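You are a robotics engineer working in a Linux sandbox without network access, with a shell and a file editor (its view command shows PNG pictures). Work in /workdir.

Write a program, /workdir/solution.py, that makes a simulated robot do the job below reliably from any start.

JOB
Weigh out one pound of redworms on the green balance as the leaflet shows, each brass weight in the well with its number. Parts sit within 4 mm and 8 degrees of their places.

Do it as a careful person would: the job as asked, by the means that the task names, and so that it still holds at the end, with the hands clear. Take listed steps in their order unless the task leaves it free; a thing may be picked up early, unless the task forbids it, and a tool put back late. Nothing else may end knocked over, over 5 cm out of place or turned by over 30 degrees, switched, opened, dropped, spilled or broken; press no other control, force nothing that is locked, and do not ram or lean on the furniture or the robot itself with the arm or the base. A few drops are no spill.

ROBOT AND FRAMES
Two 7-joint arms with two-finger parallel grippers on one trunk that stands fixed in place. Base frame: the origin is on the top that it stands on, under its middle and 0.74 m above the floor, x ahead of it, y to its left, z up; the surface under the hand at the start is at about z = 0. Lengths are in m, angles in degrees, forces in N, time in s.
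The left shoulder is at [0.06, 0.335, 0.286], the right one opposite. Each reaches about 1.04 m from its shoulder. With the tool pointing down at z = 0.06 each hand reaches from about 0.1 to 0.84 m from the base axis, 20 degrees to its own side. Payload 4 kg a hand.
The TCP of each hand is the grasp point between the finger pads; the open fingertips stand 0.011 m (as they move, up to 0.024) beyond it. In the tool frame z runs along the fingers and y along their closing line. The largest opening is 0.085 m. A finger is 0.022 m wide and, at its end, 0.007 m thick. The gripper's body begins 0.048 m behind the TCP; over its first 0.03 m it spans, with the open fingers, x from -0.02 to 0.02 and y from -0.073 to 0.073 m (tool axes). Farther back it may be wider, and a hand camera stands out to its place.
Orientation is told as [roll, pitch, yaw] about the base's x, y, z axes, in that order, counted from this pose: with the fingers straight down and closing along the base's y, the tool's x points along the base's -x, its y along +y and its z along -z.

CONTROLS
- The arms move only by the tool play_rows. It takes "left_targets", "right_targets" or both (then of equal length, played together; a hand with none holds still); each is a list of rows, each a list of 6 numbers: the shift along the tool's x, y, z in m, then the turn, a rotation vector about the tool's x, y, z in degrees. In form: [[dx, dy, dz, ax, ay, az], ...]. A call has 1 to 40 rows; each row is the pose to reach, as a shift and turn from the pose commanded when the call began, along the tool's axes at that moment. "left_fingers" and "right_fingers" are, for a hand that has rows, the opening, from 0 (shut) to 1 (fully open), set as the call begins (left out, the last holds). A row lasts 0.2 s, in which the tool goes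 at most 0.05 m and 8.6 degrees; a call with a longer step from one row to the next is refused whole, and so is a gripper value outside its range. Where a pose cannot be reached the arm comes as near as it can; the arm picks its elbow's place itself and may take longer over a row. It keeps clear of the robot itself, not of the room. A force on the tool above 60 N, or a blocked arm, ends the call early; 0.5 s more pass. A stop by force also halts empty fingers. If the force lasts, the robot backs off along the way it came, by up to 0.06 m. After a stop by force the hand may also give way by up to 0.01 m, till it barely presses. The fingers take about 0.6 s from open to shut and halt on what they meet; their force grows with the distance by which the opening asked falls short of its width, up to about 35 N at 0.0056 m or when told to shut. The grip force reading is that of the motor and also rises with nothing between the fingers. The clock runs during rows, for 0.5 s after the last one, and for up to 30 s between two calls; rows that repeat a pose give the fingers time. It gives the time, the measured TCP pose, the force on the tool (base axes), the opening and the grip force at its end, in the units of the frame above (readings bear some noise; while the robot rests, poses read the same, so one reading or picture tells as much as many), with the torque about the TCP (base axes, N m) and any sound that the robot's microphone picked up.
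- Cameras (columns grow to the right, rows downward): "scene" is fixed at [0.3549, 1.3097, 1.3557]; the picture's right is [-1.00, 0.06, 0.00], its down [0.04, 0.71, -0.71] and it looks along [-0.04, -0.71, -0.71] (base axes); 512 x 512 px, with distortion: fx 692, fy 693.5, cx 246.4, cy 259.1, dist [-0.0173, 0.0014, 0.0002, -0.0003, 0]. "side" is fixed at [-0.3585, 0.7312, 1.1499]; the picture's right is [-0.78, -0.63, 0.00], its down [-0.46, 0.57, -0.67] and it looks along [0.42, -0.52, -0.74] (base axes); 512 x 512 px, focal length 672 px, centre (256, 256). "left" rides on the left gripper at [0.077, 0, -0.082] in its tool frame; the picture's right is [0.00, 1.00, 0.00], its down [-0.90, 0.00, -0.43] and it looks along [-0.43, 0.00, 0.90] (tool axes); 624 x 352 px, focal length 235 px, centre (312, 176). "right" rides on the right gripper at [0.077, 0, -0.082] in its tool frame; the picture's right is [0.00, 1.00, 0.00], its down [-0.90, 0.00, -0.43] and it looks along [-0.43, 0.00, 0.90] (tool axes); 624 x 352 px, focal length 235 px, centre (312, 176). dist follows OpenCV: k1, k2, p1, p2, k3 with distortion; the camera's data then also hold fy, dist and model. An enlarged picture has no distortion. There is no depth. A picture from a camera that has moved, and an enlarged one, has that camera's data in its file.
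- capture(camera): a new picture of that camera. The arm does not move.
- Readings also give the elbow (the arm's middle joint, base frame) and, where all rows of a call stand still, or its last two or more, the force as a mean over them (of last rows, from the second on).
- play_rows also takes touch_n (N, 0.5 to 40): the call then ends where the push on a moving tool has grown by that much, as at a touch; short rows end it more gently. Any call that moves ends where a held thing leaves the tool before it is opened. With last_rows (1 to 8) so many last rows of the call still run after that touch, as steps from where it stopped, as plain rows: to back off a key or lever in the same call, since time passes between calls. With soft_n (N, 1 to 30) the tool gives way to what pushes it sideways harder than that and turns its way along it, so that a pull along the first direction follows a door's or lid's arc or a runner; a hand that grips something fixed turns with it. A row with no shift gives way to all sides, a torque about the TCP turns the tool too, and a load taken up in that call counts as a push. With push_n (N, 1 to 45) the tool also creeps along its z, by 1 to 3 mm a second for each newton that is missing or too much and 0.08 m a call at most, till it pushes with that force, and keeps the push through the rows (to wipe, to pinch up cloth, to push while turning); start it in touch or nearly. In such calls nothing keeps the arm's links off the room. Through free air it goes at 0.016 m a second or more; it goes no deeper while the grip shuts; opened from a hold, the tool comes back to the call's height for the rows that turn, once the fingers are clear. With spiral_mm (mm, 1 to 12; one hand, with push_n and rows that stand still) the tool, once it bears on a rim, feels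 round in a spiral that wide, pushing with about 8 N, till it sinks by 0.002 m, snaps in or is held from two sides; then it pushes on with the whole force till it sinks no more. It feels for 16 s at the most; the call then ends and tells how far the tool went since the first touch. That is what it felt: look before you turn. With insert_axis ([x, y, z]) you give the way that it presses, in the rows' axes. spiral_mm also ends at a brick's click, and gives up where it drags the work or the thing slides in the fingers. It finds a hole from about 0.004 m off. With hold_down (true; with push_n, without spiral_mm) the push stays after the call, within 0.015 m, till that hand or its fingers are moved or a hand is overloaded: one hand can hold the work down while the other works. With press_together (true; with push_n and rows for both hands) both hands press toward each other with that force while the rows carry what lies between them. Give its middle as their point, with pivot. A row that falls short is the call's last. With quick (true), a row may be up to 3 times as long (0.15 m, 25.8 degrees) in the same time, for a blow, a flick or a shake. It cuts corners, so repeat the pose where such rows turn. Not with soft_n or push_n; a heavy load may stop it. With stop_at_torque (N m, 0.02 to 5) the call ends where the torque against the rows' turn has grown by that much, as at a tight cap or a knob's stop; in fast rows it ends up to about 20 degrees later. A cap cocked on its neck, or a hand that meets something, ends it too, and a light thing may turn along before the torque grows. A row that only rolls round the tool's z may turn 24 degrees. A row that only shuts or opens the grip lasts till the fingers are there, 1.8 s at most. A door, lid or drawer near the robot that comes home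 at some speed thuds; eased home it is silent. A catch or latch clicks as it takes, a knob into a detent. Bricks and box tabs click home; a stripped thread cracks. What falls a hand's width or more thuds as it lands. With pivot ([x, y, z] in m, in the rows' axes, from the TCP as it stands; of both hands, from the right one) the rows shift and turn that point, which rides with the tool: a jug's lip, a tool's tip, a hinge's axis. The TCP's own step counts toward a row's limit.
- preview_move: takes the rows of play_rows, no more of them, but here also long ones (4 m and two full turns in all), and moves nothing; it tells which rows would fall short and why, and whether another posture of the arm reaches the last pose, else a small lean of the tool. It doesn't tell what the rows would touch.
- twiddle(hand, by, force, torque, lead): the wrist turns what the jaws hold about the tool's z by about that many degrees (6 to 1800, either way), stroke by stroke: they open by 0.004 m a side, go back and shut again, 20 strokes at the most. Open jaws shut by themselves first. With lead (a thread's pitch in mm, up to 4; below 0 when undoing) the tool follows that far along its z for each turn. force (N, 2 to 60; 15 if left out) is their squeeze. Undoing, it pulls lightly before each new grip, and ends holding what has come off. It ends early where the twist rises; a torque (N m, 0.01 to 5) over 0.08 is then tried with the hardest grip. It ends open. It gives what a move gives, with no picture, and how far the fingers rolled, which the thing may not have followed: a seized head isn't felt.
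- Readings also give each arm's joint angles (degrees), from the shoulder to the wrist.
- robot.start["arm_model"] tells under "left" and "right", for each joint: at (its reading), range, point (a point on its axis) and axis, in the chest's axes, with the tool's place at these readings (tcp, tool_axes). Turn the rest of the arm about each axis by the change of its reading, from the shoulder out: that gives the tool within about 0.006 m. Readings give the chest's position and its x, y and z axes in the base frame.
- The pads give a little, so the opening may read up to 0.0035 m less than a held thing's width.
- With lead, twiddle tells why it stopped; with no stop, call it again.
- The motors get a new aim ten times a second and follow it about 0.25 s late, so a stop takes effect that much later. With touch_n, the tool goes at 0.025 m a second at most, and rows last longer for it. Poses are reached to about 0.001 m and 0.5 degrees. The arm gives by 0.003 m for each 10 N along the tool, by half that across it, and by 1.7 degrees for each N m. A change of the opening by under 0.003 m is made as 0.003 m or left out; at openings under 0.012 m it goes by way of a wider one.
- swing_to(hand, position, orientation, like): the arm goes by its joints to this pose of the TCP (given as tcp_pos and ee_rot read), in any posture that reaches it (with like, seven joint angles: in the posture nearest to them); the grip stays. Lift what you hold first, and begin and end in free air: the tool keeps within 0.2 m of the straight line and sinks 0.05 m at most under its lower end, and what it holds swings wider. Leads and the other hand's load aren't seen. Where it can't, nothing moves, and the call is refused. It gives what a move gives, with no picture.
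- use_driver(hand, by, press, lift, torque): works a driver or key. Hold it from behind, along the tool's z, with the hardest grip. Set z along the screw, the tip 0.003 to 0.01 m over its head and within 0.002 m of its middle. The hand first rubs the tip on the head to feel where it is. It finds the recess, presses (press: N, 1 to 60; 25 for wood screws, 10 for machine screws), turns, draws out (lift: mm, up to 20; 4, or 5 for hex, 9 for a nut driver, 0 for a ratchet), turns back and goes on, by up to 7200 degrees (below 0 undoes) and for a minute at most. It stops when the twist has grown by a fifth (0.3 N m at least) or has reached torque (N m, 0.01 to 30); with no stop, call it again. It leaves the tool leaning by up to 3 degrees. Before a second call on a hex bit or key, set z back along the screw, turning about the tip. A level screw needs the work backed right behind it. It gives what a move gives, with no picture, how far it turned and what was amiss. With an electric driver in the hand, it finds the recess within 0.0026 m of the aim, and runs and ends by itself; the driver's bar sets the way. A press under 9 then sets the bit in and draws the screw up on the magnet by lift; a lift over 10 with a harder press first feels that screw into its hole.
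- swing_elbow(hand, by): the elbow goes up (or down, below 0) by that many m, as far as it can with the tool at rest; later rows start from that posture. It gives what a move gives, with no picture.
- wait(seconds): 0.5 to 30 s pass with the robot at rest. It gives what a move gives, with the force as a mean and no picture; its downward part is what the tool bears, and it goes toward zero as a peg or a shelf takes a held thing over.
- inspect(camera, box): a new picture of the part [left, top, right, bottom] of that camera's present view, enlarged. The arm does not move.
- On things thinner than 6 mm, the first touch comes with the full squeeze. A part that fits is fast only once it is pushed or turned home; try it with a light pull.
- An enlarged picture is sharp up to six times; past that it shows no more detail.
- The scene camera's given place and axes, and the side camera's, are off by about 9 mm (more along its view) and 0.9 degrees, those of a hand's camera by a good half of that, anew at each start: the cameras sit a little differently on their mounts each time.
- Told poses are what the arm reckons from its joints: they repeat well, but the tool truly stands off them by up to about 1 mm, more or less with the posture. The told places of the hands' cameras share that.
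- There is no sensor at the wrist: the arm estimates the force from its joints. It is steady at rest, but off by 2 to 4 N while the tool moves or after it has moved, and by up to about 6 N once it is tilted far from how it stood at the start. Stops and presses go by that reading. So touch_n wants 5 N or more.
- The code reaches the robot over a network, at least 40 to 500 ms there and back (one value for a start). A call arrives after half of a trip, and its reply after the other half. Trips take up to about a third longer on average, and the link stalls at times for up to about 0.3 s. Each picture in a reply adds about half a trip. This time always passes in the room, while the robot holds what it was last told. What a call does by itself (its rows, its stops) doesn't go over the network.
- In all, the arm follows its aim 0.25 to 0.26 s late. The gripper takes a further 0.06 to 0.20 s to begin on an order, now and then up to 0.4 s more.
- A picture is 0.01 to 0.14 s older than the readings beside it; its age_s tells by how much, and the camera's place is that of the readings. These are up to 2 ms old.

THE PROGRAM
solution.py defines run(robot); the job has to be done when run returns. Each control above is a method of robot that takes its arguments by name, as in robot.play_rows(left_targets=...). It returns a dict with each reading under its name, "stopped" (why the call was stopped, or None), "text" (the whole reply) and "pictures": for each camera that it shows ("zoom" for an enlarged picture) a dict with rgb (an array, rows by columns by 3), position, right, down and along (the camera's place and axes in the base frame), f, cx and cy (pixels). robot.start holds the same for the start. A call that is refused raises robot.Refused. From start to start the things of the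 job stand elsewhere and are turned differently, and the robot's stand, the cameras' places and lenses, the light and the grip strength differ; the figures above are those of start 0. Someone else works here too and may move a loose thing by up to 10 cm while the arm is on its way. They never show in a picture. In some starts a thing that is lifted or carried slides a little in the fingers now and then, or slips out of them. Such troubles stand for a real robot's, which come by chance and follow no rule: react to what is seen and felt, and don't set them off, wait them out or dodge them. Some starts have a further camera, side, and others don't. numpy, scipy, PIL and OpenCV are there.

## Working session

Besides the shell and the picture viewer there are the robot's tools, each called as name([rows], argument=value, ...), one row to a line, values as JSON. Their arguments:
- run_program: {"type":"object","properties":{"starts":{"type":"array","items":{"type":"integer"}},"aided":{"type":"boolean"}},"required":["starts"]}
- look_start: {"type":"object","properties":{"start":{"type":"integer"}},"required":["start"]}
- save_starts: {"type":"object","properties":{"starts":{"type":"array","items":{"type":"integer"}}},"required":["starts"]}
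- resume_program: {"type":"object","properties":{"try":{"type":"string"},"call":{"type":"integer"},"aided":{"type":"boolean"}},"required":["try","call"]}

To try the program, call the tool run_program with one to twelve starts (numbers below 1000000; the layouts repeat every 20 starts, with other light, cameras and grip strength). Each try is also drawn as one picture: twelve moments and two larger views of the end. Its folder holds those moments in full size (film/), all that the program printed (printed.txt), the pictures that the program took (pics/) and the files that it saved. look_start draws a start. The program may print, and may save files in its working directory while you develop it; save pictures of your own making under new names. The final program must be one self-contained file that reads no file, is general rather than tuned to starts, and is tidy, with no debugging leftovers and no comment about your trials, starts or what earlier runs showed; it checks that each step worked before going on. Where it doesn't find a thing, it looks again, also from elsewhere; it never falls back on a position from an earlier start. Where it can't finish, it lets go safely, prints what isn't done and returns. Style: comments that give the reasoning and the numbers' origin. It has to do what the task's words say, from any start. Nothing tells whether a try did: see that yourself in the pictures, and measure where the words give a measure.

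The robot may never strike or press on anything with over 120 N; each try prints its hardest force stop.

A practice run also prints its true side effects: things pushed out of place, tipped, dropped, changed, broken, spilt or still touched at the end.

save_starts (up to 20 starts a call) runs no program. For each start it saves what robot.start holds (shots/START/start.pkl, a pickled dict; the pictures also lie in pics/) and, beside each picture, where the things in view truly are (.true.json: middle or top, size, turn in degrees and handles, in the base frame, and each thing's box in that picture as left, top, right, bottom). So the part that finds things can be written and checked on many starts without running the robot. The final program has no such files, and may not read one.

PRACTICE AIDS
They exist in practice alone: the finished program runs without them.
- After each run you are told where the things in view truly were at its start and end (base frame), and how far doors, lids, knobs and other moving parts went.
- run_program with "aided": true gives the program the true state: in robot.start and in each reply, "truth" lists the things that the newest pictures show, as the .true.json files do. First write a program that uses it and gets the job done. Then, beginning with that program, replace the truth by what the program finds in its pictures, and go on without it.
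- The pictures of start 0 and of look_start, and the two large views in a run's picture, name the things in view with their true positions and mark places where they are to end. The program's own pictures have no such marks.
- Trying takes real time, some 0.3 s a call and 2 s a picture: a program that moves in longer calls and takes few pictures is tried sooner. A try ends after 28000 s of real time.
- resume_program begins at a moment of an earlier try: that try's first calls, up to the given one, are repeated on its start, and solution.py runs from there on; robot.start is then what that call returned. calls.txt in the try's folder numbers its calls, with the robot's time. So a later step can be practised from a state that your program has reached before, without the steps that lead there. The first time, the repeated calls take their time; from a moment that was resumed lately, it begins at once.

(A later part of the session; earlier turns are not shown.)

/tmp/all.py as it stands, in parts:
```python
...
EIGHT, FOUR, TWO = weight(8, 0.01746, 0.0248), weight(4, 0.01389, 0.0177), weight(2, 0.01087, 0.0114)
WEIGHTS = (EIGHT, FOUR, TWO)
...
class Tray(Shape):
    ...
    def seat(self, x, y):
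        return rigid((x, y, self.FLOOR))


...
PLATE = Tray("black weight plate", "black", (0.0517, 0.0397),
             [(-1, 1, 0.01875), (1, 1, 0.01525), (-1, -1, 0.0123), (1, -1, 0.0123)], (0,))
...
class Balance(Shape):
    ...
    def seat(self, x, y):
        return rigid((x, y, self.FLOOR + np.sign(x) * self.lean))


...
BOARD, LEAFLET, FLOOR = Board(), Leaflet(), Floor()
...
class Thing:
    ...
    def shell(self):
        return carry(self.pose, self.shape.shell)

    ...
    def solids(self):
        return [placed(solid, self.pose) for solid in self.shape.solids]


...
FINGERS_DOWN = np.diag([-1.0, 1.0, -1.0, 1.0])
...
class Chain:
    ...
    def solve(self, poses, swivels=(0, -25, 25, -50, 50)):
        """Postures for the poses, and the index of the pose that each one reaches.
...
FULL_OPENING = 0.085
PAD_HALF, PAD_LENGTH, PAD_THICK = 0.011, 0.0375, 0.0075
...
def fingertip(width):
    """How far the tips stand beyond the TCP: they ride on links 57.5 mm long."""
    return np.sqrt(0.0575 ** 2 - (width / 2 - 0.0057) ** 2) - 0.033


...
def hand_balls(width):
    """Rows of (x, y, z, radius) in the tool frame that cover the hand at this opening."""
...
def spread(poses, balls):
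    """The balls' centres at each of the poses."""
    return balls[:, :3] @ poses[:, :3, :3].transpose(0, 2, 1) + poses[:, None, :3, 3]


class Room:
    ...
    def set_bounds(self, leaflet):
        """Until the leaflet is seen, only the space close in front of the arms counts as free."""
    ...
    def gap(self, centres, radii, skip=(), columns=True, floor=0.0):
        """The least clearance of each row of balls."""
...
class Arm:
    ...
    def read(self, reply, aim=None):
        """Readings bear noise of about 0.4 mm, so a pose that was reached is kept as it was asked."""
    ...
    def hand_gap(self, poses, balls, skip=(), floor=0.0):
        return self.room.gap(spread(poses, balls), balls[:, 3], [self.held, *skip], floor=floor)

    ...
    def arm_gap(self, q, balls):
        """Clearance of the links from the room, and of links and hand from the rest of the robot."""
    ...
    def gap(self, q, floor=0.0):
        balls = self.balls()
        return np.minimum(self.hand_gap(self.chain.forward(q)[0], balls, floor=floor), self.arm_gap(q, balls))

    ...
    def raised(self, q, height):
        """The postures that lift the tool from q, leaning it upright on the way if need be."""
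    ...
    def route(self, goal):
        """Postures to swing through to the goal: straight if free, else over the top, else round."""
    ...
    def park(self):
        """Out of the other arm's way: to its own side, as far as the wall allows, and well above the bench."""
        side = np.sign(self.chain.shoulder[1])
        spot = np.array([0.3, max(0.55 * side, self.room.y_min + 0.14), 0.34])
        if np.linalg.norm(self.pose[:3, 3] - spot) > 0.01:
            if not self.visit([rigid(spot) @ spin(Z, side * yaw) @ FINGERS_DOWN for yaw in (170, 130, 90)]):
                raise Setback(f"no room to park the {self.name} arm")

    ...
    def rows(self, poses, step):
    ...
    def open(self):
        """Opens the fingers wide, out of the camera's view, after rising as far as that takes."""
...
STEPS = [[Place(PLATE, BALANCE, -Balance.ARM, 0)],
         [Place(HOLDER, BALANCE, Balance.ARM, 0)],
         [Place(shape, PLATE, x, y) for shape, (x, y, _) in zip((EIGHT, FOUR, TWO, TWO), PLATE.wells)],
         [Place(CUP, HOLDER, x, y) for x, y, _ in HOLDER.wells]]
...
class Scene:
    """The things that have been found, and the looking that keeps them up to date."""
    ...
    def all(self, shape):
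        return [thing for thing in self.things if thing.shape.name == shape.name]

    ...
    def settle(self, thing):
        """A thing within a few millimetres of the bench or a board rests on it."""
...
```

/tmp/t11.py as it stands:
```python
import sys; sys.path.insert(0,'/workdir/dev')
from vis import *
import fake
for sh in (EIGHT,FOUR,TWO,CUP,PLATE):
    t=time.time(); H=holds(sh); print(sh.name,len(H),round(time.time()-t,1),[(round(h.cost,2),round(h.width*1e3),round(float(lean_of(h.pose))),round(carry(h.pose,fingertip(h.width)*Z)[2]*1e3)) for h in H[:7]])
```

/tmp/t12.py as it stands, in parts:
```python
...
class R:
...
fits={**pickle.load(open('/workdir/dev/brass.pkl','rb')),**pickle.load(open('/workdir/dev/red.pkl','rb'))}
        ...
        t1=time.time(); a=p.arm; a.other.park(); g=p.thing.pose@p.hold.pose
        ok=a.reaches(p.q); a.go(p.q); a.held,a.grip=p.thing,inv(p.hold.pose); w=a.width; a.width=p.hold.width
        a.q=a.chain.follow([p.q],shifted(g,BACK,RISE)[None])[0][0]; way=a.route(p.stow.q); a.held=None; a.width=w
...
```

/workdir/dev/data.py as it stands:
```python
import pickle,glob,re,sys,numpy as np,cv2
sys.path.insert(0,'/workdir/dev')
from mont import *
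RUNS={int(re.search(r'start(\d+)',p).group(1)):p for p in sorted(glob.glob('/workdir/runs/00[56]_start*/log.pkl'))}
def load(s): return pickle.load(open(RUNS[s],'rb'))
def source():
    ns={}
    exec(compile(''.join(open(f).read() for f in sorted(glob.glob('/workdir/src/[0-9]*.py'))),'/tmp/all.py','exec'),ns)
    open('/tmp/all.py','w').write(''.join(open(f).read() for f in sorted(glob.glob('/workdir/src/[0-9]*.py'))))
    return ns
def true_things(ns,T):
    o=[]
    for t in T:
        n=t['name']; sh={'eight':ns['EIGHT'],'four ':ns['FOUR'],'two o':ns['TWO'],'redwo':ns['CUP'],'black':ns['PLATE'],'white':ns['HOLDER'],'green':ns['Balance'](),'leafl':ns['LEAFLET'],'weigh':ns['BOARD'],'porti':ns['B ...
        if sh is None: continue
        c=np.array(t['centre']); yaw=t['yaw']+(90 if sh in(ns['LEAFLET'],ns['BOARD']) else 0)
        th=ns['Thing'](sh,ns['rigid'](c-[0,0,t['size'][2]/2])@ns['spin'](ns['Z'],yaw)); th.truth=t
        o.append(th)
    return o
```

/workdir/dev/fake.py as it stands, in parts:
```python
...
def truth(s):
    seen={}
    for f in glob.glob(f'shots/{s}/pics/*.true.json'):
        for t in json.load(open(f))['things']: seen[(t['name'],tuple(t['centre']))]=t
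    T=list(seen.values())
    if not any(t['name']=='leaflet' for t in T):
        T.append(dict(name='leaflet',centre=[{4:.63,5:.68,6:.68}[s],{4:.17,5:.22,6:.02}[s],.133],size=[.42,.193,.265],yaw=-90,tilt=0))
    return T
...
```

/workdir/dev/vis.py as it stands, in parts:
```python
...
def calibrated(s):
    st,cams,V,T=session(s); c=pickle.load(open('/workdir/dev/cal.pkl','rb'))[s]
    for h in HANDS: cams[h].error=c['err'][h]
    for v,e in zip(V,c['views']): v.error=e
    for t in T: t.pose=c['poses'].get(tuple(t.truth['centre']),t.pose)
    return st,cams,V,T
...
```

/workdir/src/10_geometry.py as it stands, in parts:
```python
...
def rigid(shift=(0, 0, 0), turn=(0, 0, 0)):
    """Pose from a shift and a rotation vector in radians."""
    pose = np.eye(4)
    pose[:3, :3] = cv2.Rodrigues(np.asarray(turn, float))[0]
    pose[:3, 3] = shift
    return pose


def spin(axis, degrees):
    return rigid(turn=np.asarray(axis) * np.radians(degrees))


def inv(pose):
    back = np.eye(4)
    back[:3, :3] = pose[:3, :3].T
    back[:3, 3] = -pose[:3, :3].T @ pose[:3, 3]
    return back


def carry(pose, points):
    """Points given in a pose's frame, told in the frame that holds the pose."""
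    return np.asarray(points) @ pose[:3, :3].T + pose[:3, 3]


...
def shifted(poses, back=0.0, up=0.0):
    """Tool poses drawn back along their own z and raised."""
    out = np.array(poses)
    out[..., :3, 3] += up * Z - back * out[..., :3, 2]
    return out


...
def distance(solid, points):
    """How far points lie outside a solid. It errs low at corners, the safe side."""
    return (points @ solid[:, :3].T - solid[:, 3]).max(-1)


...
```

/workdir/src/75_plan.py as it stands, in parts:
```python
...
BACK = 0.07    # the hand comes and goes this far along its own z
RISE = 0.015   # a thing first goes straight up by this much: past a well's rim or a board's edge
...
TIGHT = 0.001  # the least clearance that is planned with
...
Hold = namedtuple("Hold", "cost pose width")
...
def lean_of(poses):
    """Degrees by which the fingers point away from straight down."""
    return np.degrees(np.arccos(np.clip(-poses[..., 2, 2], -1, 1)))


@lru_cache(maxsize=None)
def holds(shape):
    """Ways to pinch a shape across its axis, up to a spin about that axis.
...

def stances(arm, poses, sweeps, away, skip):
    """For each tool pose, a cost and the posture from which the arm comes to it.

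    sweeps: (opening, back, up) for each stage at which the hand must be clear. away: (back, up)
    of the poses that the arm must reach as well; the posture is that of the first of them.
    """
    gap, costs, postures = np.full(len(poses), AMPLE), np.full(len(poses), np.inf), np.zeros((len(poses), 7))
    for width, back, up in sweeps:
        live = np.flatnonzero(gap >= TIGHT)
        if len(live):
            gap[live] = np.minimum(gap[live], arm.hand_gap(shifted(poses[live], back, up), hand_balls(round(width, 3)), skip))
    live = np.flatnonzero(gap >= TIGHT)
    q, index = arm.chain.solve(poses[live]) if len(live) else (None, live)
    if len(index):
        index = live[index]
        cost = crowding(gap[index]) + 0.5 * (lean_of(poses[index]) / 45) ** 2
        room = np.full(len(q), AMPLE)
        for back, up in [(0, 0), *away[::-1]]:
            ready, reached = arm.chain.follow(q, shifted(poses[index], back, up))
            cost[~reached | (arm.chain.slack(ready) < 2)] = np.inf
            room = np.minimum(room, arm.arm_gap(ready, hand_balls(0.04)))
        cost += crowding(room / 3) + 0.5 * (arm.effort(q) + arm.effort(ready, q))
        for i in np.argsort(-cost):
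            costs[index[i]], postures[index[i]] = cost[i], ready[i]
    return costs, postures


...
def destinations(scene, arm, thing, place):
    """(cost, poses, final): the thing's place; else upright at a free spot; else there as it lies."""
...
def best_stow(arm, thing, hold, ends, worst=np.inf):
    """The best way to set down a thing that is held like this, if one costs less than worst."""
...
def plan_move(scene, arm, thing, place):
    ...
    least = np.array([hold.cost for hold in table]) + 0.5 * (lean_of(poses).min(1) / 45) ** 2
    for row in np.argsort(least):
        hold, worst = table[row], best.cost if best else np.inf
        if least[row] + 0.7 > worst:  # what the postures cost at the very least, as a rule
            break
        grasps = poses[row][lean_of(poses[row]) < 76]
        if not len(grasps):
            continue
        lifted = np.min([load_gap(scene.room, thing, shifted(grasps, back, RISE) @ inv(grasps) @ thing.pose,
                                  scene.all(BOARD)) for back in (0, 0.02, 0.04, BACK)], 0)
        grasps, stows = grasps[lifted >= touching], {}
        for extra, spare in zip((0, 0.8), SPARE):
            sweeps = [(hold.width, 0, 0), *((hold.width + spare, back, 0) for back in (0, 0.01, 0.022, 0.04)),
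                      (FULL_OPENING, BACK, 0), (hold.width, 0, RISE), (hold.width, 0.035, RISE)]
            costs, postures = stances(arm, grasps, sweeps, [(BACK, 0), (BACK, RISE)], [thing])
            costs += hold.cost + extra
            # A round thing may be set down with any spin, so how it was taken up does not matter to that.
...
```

```bash
cd /workdir && sed -i 's/shifted(grasps, back, RISE) @ inv(grasps) @ thing.pose/shifted(grasps, back, RISE) @ np.linalg.inv(grasps) @ thing.pose/' src/75_plan.py
export OMP_NUM_THREADS=1 OPENBLAS_NUM_THREADS=1; (python /tmp/t12.py 0 3 4 6 9 10 > /tmp/o1 2>&1 &) ; sleep 1; python /tmp/t12.py 11 12 14 16 17 18 > /tmp/o2 2>&1; sleep 8; cat /tmp/o1 /tmp/o2 | sed 's/q \[.*\]//' | awk '/cost [01]\./ && !/cost 1\.[89]/ {n++; next} {print} END {print n, "easy"}'
```

```text
start 0
  r cup of at [ 0.17 -0.25] tilt  14 cost 3.2 hold 0.6 w55+14 alpha 30 lean 26 stow 1.8 True  t 35.1 0.3
start 3
  NO PLAN [('2 oz weight', array([0.18, 0.25, 0.01]), np.float64(100.16827617418932))]
start 4
  NO PLAN [('2 oz weight', array([0.22, 0.66, 0.01]), np.float64(100.10361956105359))]
start 6
  r cup of at [ 0.27 -0.49] tilt  86 cost 4.4 hold 2.4 w55+14 alpha 75 lean 11 stow 1.6 True  t 15.4 0.4
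start 9
Traceback (most recent call last):
  File "/tmp/t12.py", line 24, in <module>
    a.q=a.chain.follow([p.q],shifted(g,BACK,RISE)[None])[0][0]; way=a.route(p.stow.q); a.held=None; a.width=w
                                                                    ~~~~~~~^^^^^^^^^^
  File "/tmp/all.py", line 825, in route
    return self.detour(start, goal, needs)
           ~~~~~~~~~~~^^^^^^^^^^^^^^^^^^^^
  File "/tmp/all.py", line 844, in detour
    raise Setback(f"no free way for the {self.name} arm")
Setback: no free way for the right arm
start 11
  r cup of at [ 0.41 -0.1 ] tilt  86 cost 8.7 hold 2.3 w55+14 alpha 75 lean 18 stow 6.3 False  t 54.8 0.5
  r cup of at [ 0.4  -0.22] tilt  86 cost 4.0 hold 2.0 w55+14 alpha 45 lean 41 stow 1.6 True  t 44.7 0.3
start 12
  NO PLAN [('4 oz weight', array([0.19, 0.37, 0.01]), np.float64(90.66751858818726))]
start 14
  l 8 oz w at [0.17 0.4 ] tilt   0 cost 1.8 hold 1.0 w16+14 alpha 30 lean 30 stow 0.3 True  t 3.3 0.1
  NO PLAN [('2 oz weight', array([0.13, 0.33, 0.01]), np.float64(100.02254802934507))]
start 16
  l 4 oz w at [0.17 0.29] tilt   0 cost 2.2 hold 1.0 w16+14 alpha 30 lean 30 stow 0.4 True  t 14.3 0.3
  l 2 oz w at [0.18 0.29] tilt  90 cost 3.9 hold 1.5 w16+14 alpha 45 lean 45 stow 1.3 True  t 2.6 0.5
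Traceback (most recent call last):
  File "/tmp/t12.py", line 24, in <module>
    a.q=a.chain.follow([p.q],shifted(g,BACK,RISE)[None])[0][0]; way=a.route(p.stow.q); a.held=None; a.width=w
                                                                    ~~~~~~~^^^^^^^^^^
  File "/tmp/all.py", line 825, in route
    return self.detour(start, goal, needs)
           ~~~~~~~~~~~^^^^^^^^^^^^^^^^^^^^
  File "/tmp/all.py", line 844, in detour
    raise Setback(f"no free way for the {self.name} arm")
Setback: no free way for the right arm
62 easy
```

```bash
cd /workdir && python - <<'E'
s=open('src/75_plan.py').read()
i,j=s.index('@lru_cache(maxsize=None)\ndef holds'),s.index('def stances')
s=s[:i]+'''def pinches(shape, low, high, width, lean):
    """Pad positions on one round stretch at one lean: (cost, reach past the axis, depth below the top, pose).

    The pads touch the stretch along a line; the longer that is, the less the thing can swivel.
    """
    tip, axis = fingertip(width), np.linspace(low, high, 60)[:, None] * Z
    # The axis crosses the pad's middle line at this height on the thing, this far behind the tips.
    for height, behind in product(np.arange(low - 0.006, high, 0.0015),
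                                  np.r_[-3:7, 8, 11, 15, 20] / 1000 if lean else (0,)):
        pose = rigid(height * Z) @ spin(Y, lean) @ FINGERS_DOWN @ rigid((behind - tip) * Z)
        x, _, z = carry(inv(pose), axis).T
        length = (high - low) * np.mean((abs(x) < PAD_HALF - 0.0015) & (z < tip - 0.002) & (z > tip - 0.034))
        corners = carry(pose, [(-PAD_HALF, 0, tip), (PAD_HALF, 0, tip)])
        past, deep = (-np.sign(lean) * corners[:, 0]).max(), shape.shell[:, 2].max() - corners[:, 2].min()
        cost = 1.5 * max(0, 1 - length / min(high - low, 0.024)) + 0.6 * (lean / 45) ** 2 + 10 * deep
        if length >= 0.004:
            # Tips that reach the foot cannot stand the thing up. Well short of its side, their reach is no matter.
            yield cost + 3 * (corners[:, 2].min() < TIGHT), max(past, width / 2 - 0.006), deep, pose


@lru_cache(maxsize=None)
def holds(shape):
    """Ways to pinch a shape across its axis, up to a spin about that axis."""
    found = []
    for (low, high, width), lean in product(shape.grips, range(-90, 91, 15) if shape.round else range(-30, 31, 15)):
        balls, kept = hand_balls(round(width + 0.006, 3)), []
        for cost, past, deep, pose in sorted(pinches(shape, low, high, width, lean), key=lambda row: row[0]):
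            # A worse hold is worth having only if it takes up clearly less room than the better ones.
            if any(c <= cost and p < past + 0.0009 and d < deep + 0.003 for c, p, d in kept):
                continue
            # The fingers must pass the rest of the thing, if possible even when they go 2 or 4 mm too deep.
            centres = spread(np.array([shifted(pose, back) for back in (-0.004, -0.002, 0, 0.01, 0.02, 0.04)]), balls)
            gaps = np.min([distance(solid, centres) - balls[:, 3] for solid in shape.solids], (0, 2))
            if gaps[2:].min() > 0.0015:
                cost += 0.4 * np.sum(gaps[:2] <= 0.0015)
                if not any(c <= cost and p < past + 0.0009 and d < deep + 0.003 for c, p, d in kept):
                    kept.append((cost, past, deep))
                    found.append(Hold(cost, pose, width))
    return found


'''+s[j:]
open('src/75_plan.py','w').write(s)
E
python /tmp/t11.py | sed 's/np.float64//g' | cut -c1-60
cat > /tmp/t13.py <<'E'
exec(open('/tmp/t12.py').read().split('for s in map')[0])
s=int(sys.argv[1]); st,cams,V,T=calibrated(s); sc=Scene(R(st))
for t in T: t.pose=fits.get((s,tuple(t.truth['centre'])),t.pose)
sc.things[:]=T; sc.room.set_bounds(sc.all(LEAFLET)[0]); sc.room.travel=.078
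th=[t for t in T if t.shape.colour=='brass' and t.truth['tilt']>80][0]; sc.settle(th)
for t in list(T):
    if t.shape in WEIGHTS and t is not th: sc.things.remove(t)
sc.all(PLATE)[0].pose=sc.seat(STEPS[0][0])
th.pose = th.pose @ spin(Z, np.degrees(np.arctan2(th.pose[2, 1], th.pose[2, 0])))
print(th.pose, th.middle)
a=sc.arms[int(sys.argv[2]) if sys.argv[2:] else 0]; a.other.park(); spins=np.array([spin(Z, turn) for turn in range(0, 360, 15)])
ends=destinations(sc,a,th,[p for p in STEPS[2] if p.shape is th.shape][0]); print(len(ends))
for h in holds(th.shape):
    g=th.pose@spins@h.pose; g=g[lean_of(g)<76]
    if not len(g): continue
    hg=a.hand_gap(g,hand_balls(round(h.width,3)),[th]); 
    if hg.max()<.001: continue
    sweeps = [(h.width, 0, 0), *((h.width + .007, back, 0) for back in (0, 0.01, 0.022, 0.04)),(FULL_OPENING, BACK, 0), (h.width, 0, RISE), (h.width, 0.035, RISE)]
    c,_=stances(a,g,sweeps,[(BACK, 0), (BACK, RISE)],[th])
    st_=[best_stow(a,th,h,[e]) for e in ends]
    print(f'w{h.width*1e3:.0f} a{lean_of(h.pose):.0f} cost {h.cost:.2f} gap {hg.max()*1e3:.1f} pick {c.min():.1f}',[x and round(float(x.cost),1) for x in st_])
E
python /tmp/t13.py 4 | head -70
```

```text
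8 oz weight 148 1.9 [((3.09), 35, 90, 14), ((3.21), 35, 90, 
4 oz weight 127 1.8 [((2.96), 28, 90, 13), ((3.32), 28, 90, 
2 oz weight 156 1.2 [((5.7), 22, 90, 10), ((4.98), 22, 75, 9
cup of redworms 61 1.2 [((2.97), 55, 90, 54), ((3.09), 55, 9
black weight plate 117 0.4 [((0.54), 14, 30, 40), ((0.55), 1
[[-0.01  1.   -0.06  0.22]
 [ 0.18  0.06  0.98  0.65]
 [ 0.98  0.   -0.18  0.01]
 [ 0.    0.    0.    1.  ]] [0.22 0.66 0.01]
3
w22 a90 cost 5.70 gap 6.2 pick 0.4 [None, None, None]
w22 a75 cost 4.99 gap 1.8 pick inf [None, None, None]
w22 a75 cost 5.03 gap 4.7 pick inf [None, None, None]
w22 a75 cost 5.33 gap 2.9 pick inf [None, None, None]
w22 a75 cost 4.99 gap 1.8 pick inf [None, None, 7.2]
w22 a75 cost 5.03 gap 4.7 pick inf [None, None, 6.8]
w22 a75 cost 5.33 gap 2.9 pick inf [None, None, 6.9]
w22 a90 cost 5.70 gap 6.2 pick 0.3 [None, None, 6.3]
w16 a90 cost 2.52 gap 3.0 pick 1.1 [None, None, None]
w16 a90 cost 2.52 gap 3.0 pick 1.0 [None, None, 7.0]
```

```bash
cd /workdir && python - <<'E'
def sub(path, a, b):
    s=open(path).read(); assert s.count(a)>=1,(path,a); open(path,'w').write(s.replace(a,b,1))
sub('src/75_plan.py','''            # Tips that reach the foot cannot stand the thing up. Well short of its side, their reach is no matter.
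            yield cost + 3 * (corners[:, 2].min() < TIGHT), max''','''            # While the tips stay well short of the thing's far side, their reach is no matter.
            yield cost, max''')
sub('src/75_plan.py','+ 0.6 * (lean / 45) ** 2 + 10 * deep','+ 0.25 * (lean / 45) ** 2 + 10 * deep')
sub('/tmp/t12.py',"; way=a.route(p.stow.q); a.held=None; a.width=w","""
        try: way=a.route(p.stow.q)
        except Setback: print('  NO ROUTE',a.q.round(),p.stow.q.round(),a.gap(np.array([a.q,p.stow.q])),[a.gap(np.array([a.raised(q,h) for h in (.05,.1,.2)]),.078) for q in (a.q,p.stow.q)])
        a.held=None; a.width=w""")
sub('/tmp/t12.py',"a.width=p.hold.width","a.width=p.hold.width; g0=p.thing.pose")
E
export OMP_NUM_THREADS=1 OPENBLAS_NUM_THREADS=1; (python /tmp/t12.py 0 3 4 6 9 10 > /tmp/o1 2>&1 &) ; sleep 1; python /tmp/t12.py 11 12 14 16 17 18 > /tmp/o2 2>&1; sleep 20; cat /tmp/o1 /tmp/o2 | sed 's/q \[.*\]//' | awk '/cost [01]\./ && !/cost 1\.[89]/ {n++; next} {print} END {print n, "easy"}'
```

```text
start 0
  r cup of at [ 0.17 -0.25] tilt  14 cost 3.0 hold 0.4 w55+14 alpha 30 lean 26 stow 1.8 True  t 4.7 0.4
start 3
  NO PLAN [('2 oz weight', array([0.18, 0.25, 0.01]), np.float64(100.16827617418932))]
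start 4
  l 2 oz w at [0.22 0.66] tilt 100 cost 8.0 hold 1.3 w22+14 alpha 90 lean 10 stow 6.3 False  t 1.7 0.4
  l 2 oz w at [0.3  0.68] tilt 100 cost 7.7 hold 1.3 w22+14 alpha 90 lean 10 stow 6.2 False  t 2.1 0.2
  l 2 oz w at [0.3  0.68] tilt 100 cost 7.7 hold 1.3 w22+14 alpha 90 lean 10 stow 6.2 False  t 2.3 0.1
  l 2 oz w at [0.3  0.68] tilt 100 cost 7.7 hold 1.3 w22+14 alpha 90 lean 10 stow 6.2 False  t 2.1 0.2
  l 2 oz w at [0.3  0.68] tilt 100 cost 7.7 hold 1.3 w22+14 alpha 90 lean 10 stow 6.2 False  t 2.1 0.2
  l 2 oz w at [0.3  0.68] tilt 100 cost 7.7 hold 1.3 w22+14 alpha 90 lean 10 stow 6.2 False  t 2.5 0.2
  l 2 oz w at [0.3  0.68] tilt 100 cost 7.7 hold 1.3 w22+14 alpha 90 lean 10 stow 6.2 False  t 2.2 0.1
  l 2 oz w at [0.3  0.68] tilt 100 cost 7.7 hold 1.3 w22+14 alpha 90 lean 10 stow 6.2 False  t 2.4 0.2
  l 2 oz w at [0.3  0.68] tilt 100 cost 7.7 hold 1.3 w22+14 alpha 90 lean 10 stow 6.2 False  t 2.0 0.1
  l 2 oz w at [0.3  0.68] tilt 100 cost 7.7 hold 1.3 w22+14 alpha 90 lean 10 stow 6.2 False  t 2.4 0.2
  l 2 oz w at [0.3  0.68] tilt 100 cost 7.7 hold 1.3 w22+14 alpha 90 lean 10 stow 6.2 False  t 2.6 0.2
start 6
  r cup of at [ 0.27 -0.49] tilt  86 cost 4.3 hold 1.3 w55+14 alpha 75 lean 19 stow 1.6 True  t 2.2 0.9
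start 9
  r cup of at [ 0.18 -0.24] tilt   0 cost 1.8 hold 0.7 w55+14 alpha 15 lean 15 stow 0.1 True  t 2.9 0.2
  NO ROUTE [ -5.  33.  -0. 121.   3.  70.   1.] [125.  23.  -1. 133.  45.  76.  19.] [0.03 0.  ] [array([0.03, 0.03, 0.01]), array([0., 0., 0.])]
  r cup of at [ 0.16 -0.35] tilt  16 cost 4.2 hold 0.8 w55+14 alpha 60 lean 44 stow 2.7 True  t 3.6 4.8
start 10
  l 2 oz w at [0.53 0.43] tilt 100 cost 7.9 hold 1.3 w22+14 alpha 90 lean 10 stow 6.3 False  t 1.8 0.5
  l 2 oz w at [0.54 0.44] tilt 100 cost 7.7 hold 1.3 w22+14 alpha 90 lean 10 stow 6.2 False  t 2.6 0.2
  l 2 oz w at [0.54 0.44] tilt 100 cost 7.7 hold 1.3 w22+14 alpha 90 lean 10 stow 6.2 False  t 2.0 0.3
  l 2 oz w at [0.54 0.44] tilt 100 cost 7.7 hold 1.3 w22+14 alpha 90 lean 10 stow 6.2 False  t 2.6 0.2
  l 2 oz w at [0.54 0.44] tilt 100 cost 7.7 hold 1.3 w22+14 alpha 90 lean 10 stow 6.2 False  t 2.2 0.2
  l 2 oz w at [0.54 0.44] tilt 100 cost 7.7 hold 1.3 w22+14 alpha 90 lean 10 stow 6.2 False  t 1.9 0.2
  l 2 oz w at [0.54 0.44] tilt 100 cost 7.7 hold 1.3 w22+14 alpha 90 lean 10 stow 6.2 False  t 1.8 0.2
  l 2 oz w at [0.54 0.44] tilt 100 cost 7.7 hold 1.3 w22+14 alpha 90 lean 10 stow 6.2 False  t 2.0 0.2
  l 2 oz w at [0.54 0.44] tilt 100 cost 7.7 hold 1.3 w22+14 alpha 90 lean 10 stow 6.2 False  t 2.0 0.2
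  l 2 oz w at [0.54 0.44] tilt 100 cost 7.7 hold 1.3 w22+14 alpha 90 lean 10 stow 6.2 False  t 1.8 0.2
start 11
  r cup of at [ 0.41 -0.1 ] tilt  86 cost 7.9 hold 1.6 w55+14 alpha 90 lean 4 stow 6.2 False  t 3.2 0.4
  r cup of at [ 0.4  -0.22] tilt  86 cost 5.9 hold 0.8 w55+14 alpha 60 lean 30 stow 4.1 False  t 4.2 0.3
start 12
  NO PLAN [('4 oz weight', array([0.19, 0.37, 0.01]), np.float64(90.66751858818726))]
start 14
  NO PLAN [('2 oz weight', array([0.13, 0.33, 0.01]), np.float64(100.02254802934507))]
start 16
  l 4 oz w at [0.17 0.29] tilt   0 cost 2.1 hold 0.8 w16+14 alpha 30 lean 30 stow 0.4 True  t 16.4 0.6
  l 2 oz w at [0.18 0.29] tilt  90 cost 4.0 hold 1.4 w16+14 alpha 45 lean 45 stow 0.8 True  t 11.2 1.0
  r cup of at [ 0.17 -0.21] tilt  87 cost 7.8 hold 1.3 w55+14 alpha 75 lean 32 stow 4.8 False  t 3.1 0.4
start 17
  NO PLAN [('4 oz weight', array([0.19, 0.34, 0.01]), np.float64(90.55738360821701))]
start 18
  l 8 oz w at [0.05 0.18] tilt   0 cost 1.9 hold 0.9 w16+14 alpha 30 lean 30 stow 0.4 True  t 6.2 0.6
  r cup of at [ 0.15 -0.3 ] tilt  16 cost 2.6 hold 0.6 w55+14 alpha 45 lean 32 stow 1.2 True  t 2.3 0.8
82 easy
```

```bash
cd /workdir && python /tmp/t13.py 10 | head -40; python - <<'E'
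import sys; sys.path.insert(0,'/workdir/dev')
from vis import *
for h in holds(TWO):
    if abs(lean_of(h.pose)-45)<1 and h.pose[0,2]<0: print(round(h.cost,2),h.width,carry(h.pose,[(-PAD_HALF,0,fingertip(h.width)),(PAD_HALF,0,fingertip(h.width))])[:,[0,2]].ravel()*1e3)
E
```

```text
[[ 0.18 -0.07  0.98  0.52]
 [-0.01 -1.   -0.07  0.43]
 [ 0.98  0.   -0.18  0.01]
 [ 0.    0.    0.    1.  ]] [0.53 0.43 0.01]
3
w22 a90 cost 1.30 gap 6.2 pick 0.6 [None, None, None]
w22 a75 cost 1.01 gap 1.9 pick inf [None, None, None]
w22 a75 cost 1.02 gap 3.0 pick inf [None, None, None]
w22 a75 cost 1.06 gap 4.7 pick inf [None, None, None]
w22 a75 cost 1.36 gap 4.2 pick inf [None, None, None]
w22 a75 cost 1.75 gap 3.7 pick inf [None, None, None]
w22 a75 cost 1.01 gap 1.9 pick inf [None, None, 7.6]
w22 a75 cost 1.02 gap 3.0 pick inf [None, None, 7.2]
w22 a75 cost 1.06 gap 4.7 pick inf [None, None, 6.7]
w22 a75 cost 1.36 gap 4.2 pick inf [None, None, 6.8]
w22 a75 cost 1.75 gap 3.7 pick inf [None, None, 7.0]
w22 a90 cost 1.30 gap 6.2 pick 0.3 [None, None, 6.3]
w16 a90 cost 1.12 gap 3.0 pick 1.3 [None, None, None]
w16 a75 cost 1.38 gap 1.0 pick inf [2.8, None, None]
w16 a75 cost 1.38 gap 1.0 pick inf [2.6, None, None]
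w16 a90 cost 1.12 gap 3.0 pick 1.0 [None, None, 7.1]
0.59 0.02174 [  2.12  -4.94 -13.44  10.62]
0.61 0.02174 [  3.54  -6.52 -12.02   9.04]
0.63 0.02174 [  4.95  -8.11 -10.61   7.45]
0.63 0.02174 [ 7.07 -8.99 -8.49  6.57]
0.83 0.02174 [ 8.49 -9.07 -7.07  6.49]
0.85 0.02174 [  4.95  -5.11 -10.61  10.45]
1.04 0.02174 [  3.54  -2.02 -12.02  13.54]
1.05 0.02174 [ 6.36 -5.19 -9.19 10.36]
1.22 0.02174 [ 9.9  -7.66 -5.66  7.9 ]
1.24 0.02174 [  4.95  -2.11 -10.61  13.45]
1.41 0.02174 [ 8.49 -4.57 -7.07 10.99]
0.8 0.01586 [  2.12  14.46 -13.44  30.02]
1.22 0.01586 [  3.54  12.88 -12.02  28.44]
1.24 0.01586 [ 7.07 10.41 -8.49 25.97]
1.26 0.01586 [ 8.49  8.83 -7.07 24.39]
0.88 0.01586 [  3.54  14.38 -12.02  29.94]
1.07 0.01586 [ 9.19  9.54 -6.36 25.09]
1.51 0.01586 [ 5.66 13.5  -9.9  29.06]
1.13 0.01586 [  4.95  14.29 -10.61  29.85]
0.74 0.01586 [  3.54  15.88 -12.02  31.44]
1.36 0.01586 [ 7.07 13.41 -8.49 28.97]
0.99 0.01586 [  4.95  15.79 -10.61  31.35]
```

```bash
cd /workdir && sed -i 's/range(-90, 91, 15) if shape.round/range(-135, 136, 15) if shape.round/' src/75_plan.py && cat > /tmp/t14.py <<'E'
exec(open('/tmp/t12.py').read().split('for s in map')[0])
for s in map(int,sys.argv[1:]):
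  st,cams,V,T=calibrated(s); sc=Scene(R(st))
  for t in T: t.pose=fits.get((s,tuple(t.truth['centre'])),t.pose)
  sc.things[:]=T; sc.room.set_bounds(sc.all(LEAFLET)[0]); sc.room.travel=.078
  th=[t for t in T if t.shape.colour=='brass' and t.truth['tilt']>80][0]; sc.settle(th)
  for t in list(T):
    if t.shape in WEIGHTS and t is not th: sc.things.remove(t)
  sc.all(PLATE)[0].pose=sc.seat(STEPS[0][0])
  th.pose = th.pose @ spin(Z, np.degrees(np.arctan2(th.pose[2, 1], th.pose[2, 0])))
  print(s,th.shape.name,'axis',th.pose[:3,2],'at',th.middle*1e3,'base',sc.arms[0].chain.shoulder*1e3,'boards',[round(float(distance(b.solids[0],th.shell).min())*1e3) for b in sc.all(BOARD)])
  for a in sc.arms:
    a.other.park(); spins=np.array([spin(Z, turn) for turn in range(0, 360, 5)]); rows=[]
    for h in holds(th.shape):
        g=th.pose@spins@h.pose; g=g[lean_of(g)<76]
        if not len(g): continue
        hg=np.min([a.hand_gap(shifted(g,b),hand_balls(round(w,3)),[th]) for w,b in ((h.width,0),(h.width+.007,0),(h.width+.007,.02))],0)
        g,hg=g[hg>.001],hg[hg>.001]
        if not len(g): continue
        q,ix=a.chain.solve(g,(0,-25,25,-50,50,-75,75))
        if not len(q): rows.append((-1,h,hg.max(),None,None)); continue
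        ag=a.arm_gap(q,hand_balls(.04)); i=ag.argmax(); rows.append((ag[i],h,hg[ix[i]],q[i],g[ix[i]]))
    print(' ',a.name,'rows with free hand',len(rows),'with ik',sum(r[3] is not None for r in rows))
    for ag,h,hg,q,g in sorted(rows,key=lambda r:-r[0])[:3]:
        if q is not None: print(f'     arm gap {ag*1e3:.0f} hand {hg*1e3:.1f} w{h.width*1e3:.0f} a{lean_of(h.pose):.0f} cost {h.cost:.1f}',q.round(),'z',g[:3,2])
E
python /tmp/t14.py 3 12 14 17
```

```text
3 2 oz weight axis [-0.98 -0.01 -0.18] at [182.73 250.56  10.22] base [ 60.07 330.09 285.8 ] boards [504, 21]
  left rows with free hand 38 with ik 16
     arm gap 30 hand 1.5 w22 a135 cost 2.5 [ 13.  43.   0. 130. -12.  42.  -2.] z [-0.57 -0.01 -0.82]
     arm gap 30 hand 1.6 w22 a135 cost 2.7 [ 17.  43.   0. 129. -10.  43. -11.] z [-0.57  0.05 -0.82]
     arm gap 30 hand 1.5 w22 a135 cost 3.1 [ 20.  43.   0. 127.  -7.  45. -19.] z [-0.57  0.11 -0.81]
  right rows with free hand 38 with ik 38
     arm gap 30 hand 1.5 w22 a135 cost 2.5 [ 61.  69.   0.  52. -30.  80. -50.] z [-0.57 -0.01 -0.82]
     arm gap 30 hand 1.6 w22 a135 cost 2.7 [ 60.  66.   0.  58. -33.  75. -43.] z [-0.57  0.05 -0.82]
     arm gap 30 hand 1.5 w22 a135 cost 3.1 [ 59.  64.   0.  63. -36.  71. -36.] z [-0.57  0.11 -0.81]
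12 4 oz weight axis [-1.    0.04 -0.01] at [185.3  365.67  13.89] base [ 60.07 329.99 285.8 ] boards [484, 16]
  left rows with free hand 59 with ik 34
     arm gap 30 hand 2.0 w28 a135 cost 2.5 [ -4.  49.   0. 123.   6.  52.   1.] z [-0.7   0.03 -0.72]
     arm gap 30 hand 1.6 w28 a135 cost 2.6 [ -1.  49.   0. 124.   8.  52.  -6.] z [-0.7   0.09 -0.71]
     arm gap 30 hand 1.9 w28 a135 cost 2.7 [ -4.  49.   0. 124.   6.  51.   1.] z [-0.7   0.03 -0.72]
  right rows with free hand 59 with ik 31
     arm gap 22 hand 1.5 w28 a120 cost 2.1 [ 66.  81.   0.  19. -29.  88. 116.] z [-0.49  0.09 -0.87]
     arm gap 22 hand 1.5 w28 a120 cost 2.1 [ 66.  81.   0.  19. -29.  88. -64.] z [-0.49  0.09 -0.87]
     arm gap 22 hand 3.2 w28 a120 cost 2.3 [ 66.  81.   0.  19. -29.  88. 116.] z [-0.49  0.09 -0.87]
14 2 oz weight axis [-0.98  0.01 -0.17] at [131.1  328.57  10.19] base [ 59.97 330.09 285.6 ] boards [23, 421]
  left rows with free hand 6 with ik 4
     arm gap 30 hand 1.4 w22 a135 cost 2.5 [  0.  43.   0. 141.  -0.  31.   0.] z [-0.57  0.   -0.82]
     arm gap 30 hand 1.5 w22 a135 cost 2.7 [  5.  43.   0. 141.   2.  32.  -9.] z [-0.57  0.07 -0.82]
     arm gap 30 hand 1.4 w22 a135 cost 3.1 [  9.  43.   0. 140.   4.  33. -17.] z [-0.57  0.13 -0.81]
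  right rows with free hand 6 with ik 6
     arm gap -27 hand 1.4 w22 a135 cost 3.1 [ 66.  70.  -0.  48. -37.  73. 133.] z [-0.57  0.13 -0.81]
     arm gap -27 hand 1.4 w22 a135 cost 3.1 [ 66.  70.  -0.  48. -37.  73. -47.] z [-0.57  0.13 -0.81]
     arm gap -28 hand 1.5 w22 a135 cost 2.7 [ 67.  73.  -0.  41. -34.  80. -55.] z [-0.57  0.07 -0.82]
17 4 oz weight axis [-1.   -0.09 -0.01] at [187.14 343.59  13.89] base [ 60.  330.  285.8] boards [383, 17]
  left rows with free hand 47 with ik 28
     arm gap 30 hand 2.0 w28 a135 cost 2.5 [ -6.  49.   0. 123.   0.  52.   0.] z [-0.7  -0.06 -0.71]
     arm gap 30 hand 1.5 w28 a135 cost 2.6 [ -2.  49.   0. 123.   2.  52.  -7.] z [-0.7  -0.   -0.71]
     arm gap 30 hand 1.9 w28 a135 cost 2.7 [ -6.  49.   0. 124.   0.  51.   0.] z [-0.7  -0.06 -0.71]
  right rows with free hand 47 with ik 30
     arm gap 22 hand 1.5 w28 a120 cost 2.1 [ 66.  82.   0.  17. -28.  92. 122.] z [-0.5   0.03 -0.87]
     arm gap 22 hand 1.5 w28 a120 cost 2.1 [ 66.  82.   0.  17. -28.  92. -58.] z [-0.5   0.03 -0.87]
     arm gap 22 hand 1.4 w28 a120 cost 2.3 [ 65.  75.   0.  33. -30.  81. 130.] z [-0.5   0.11 -0.86]
```

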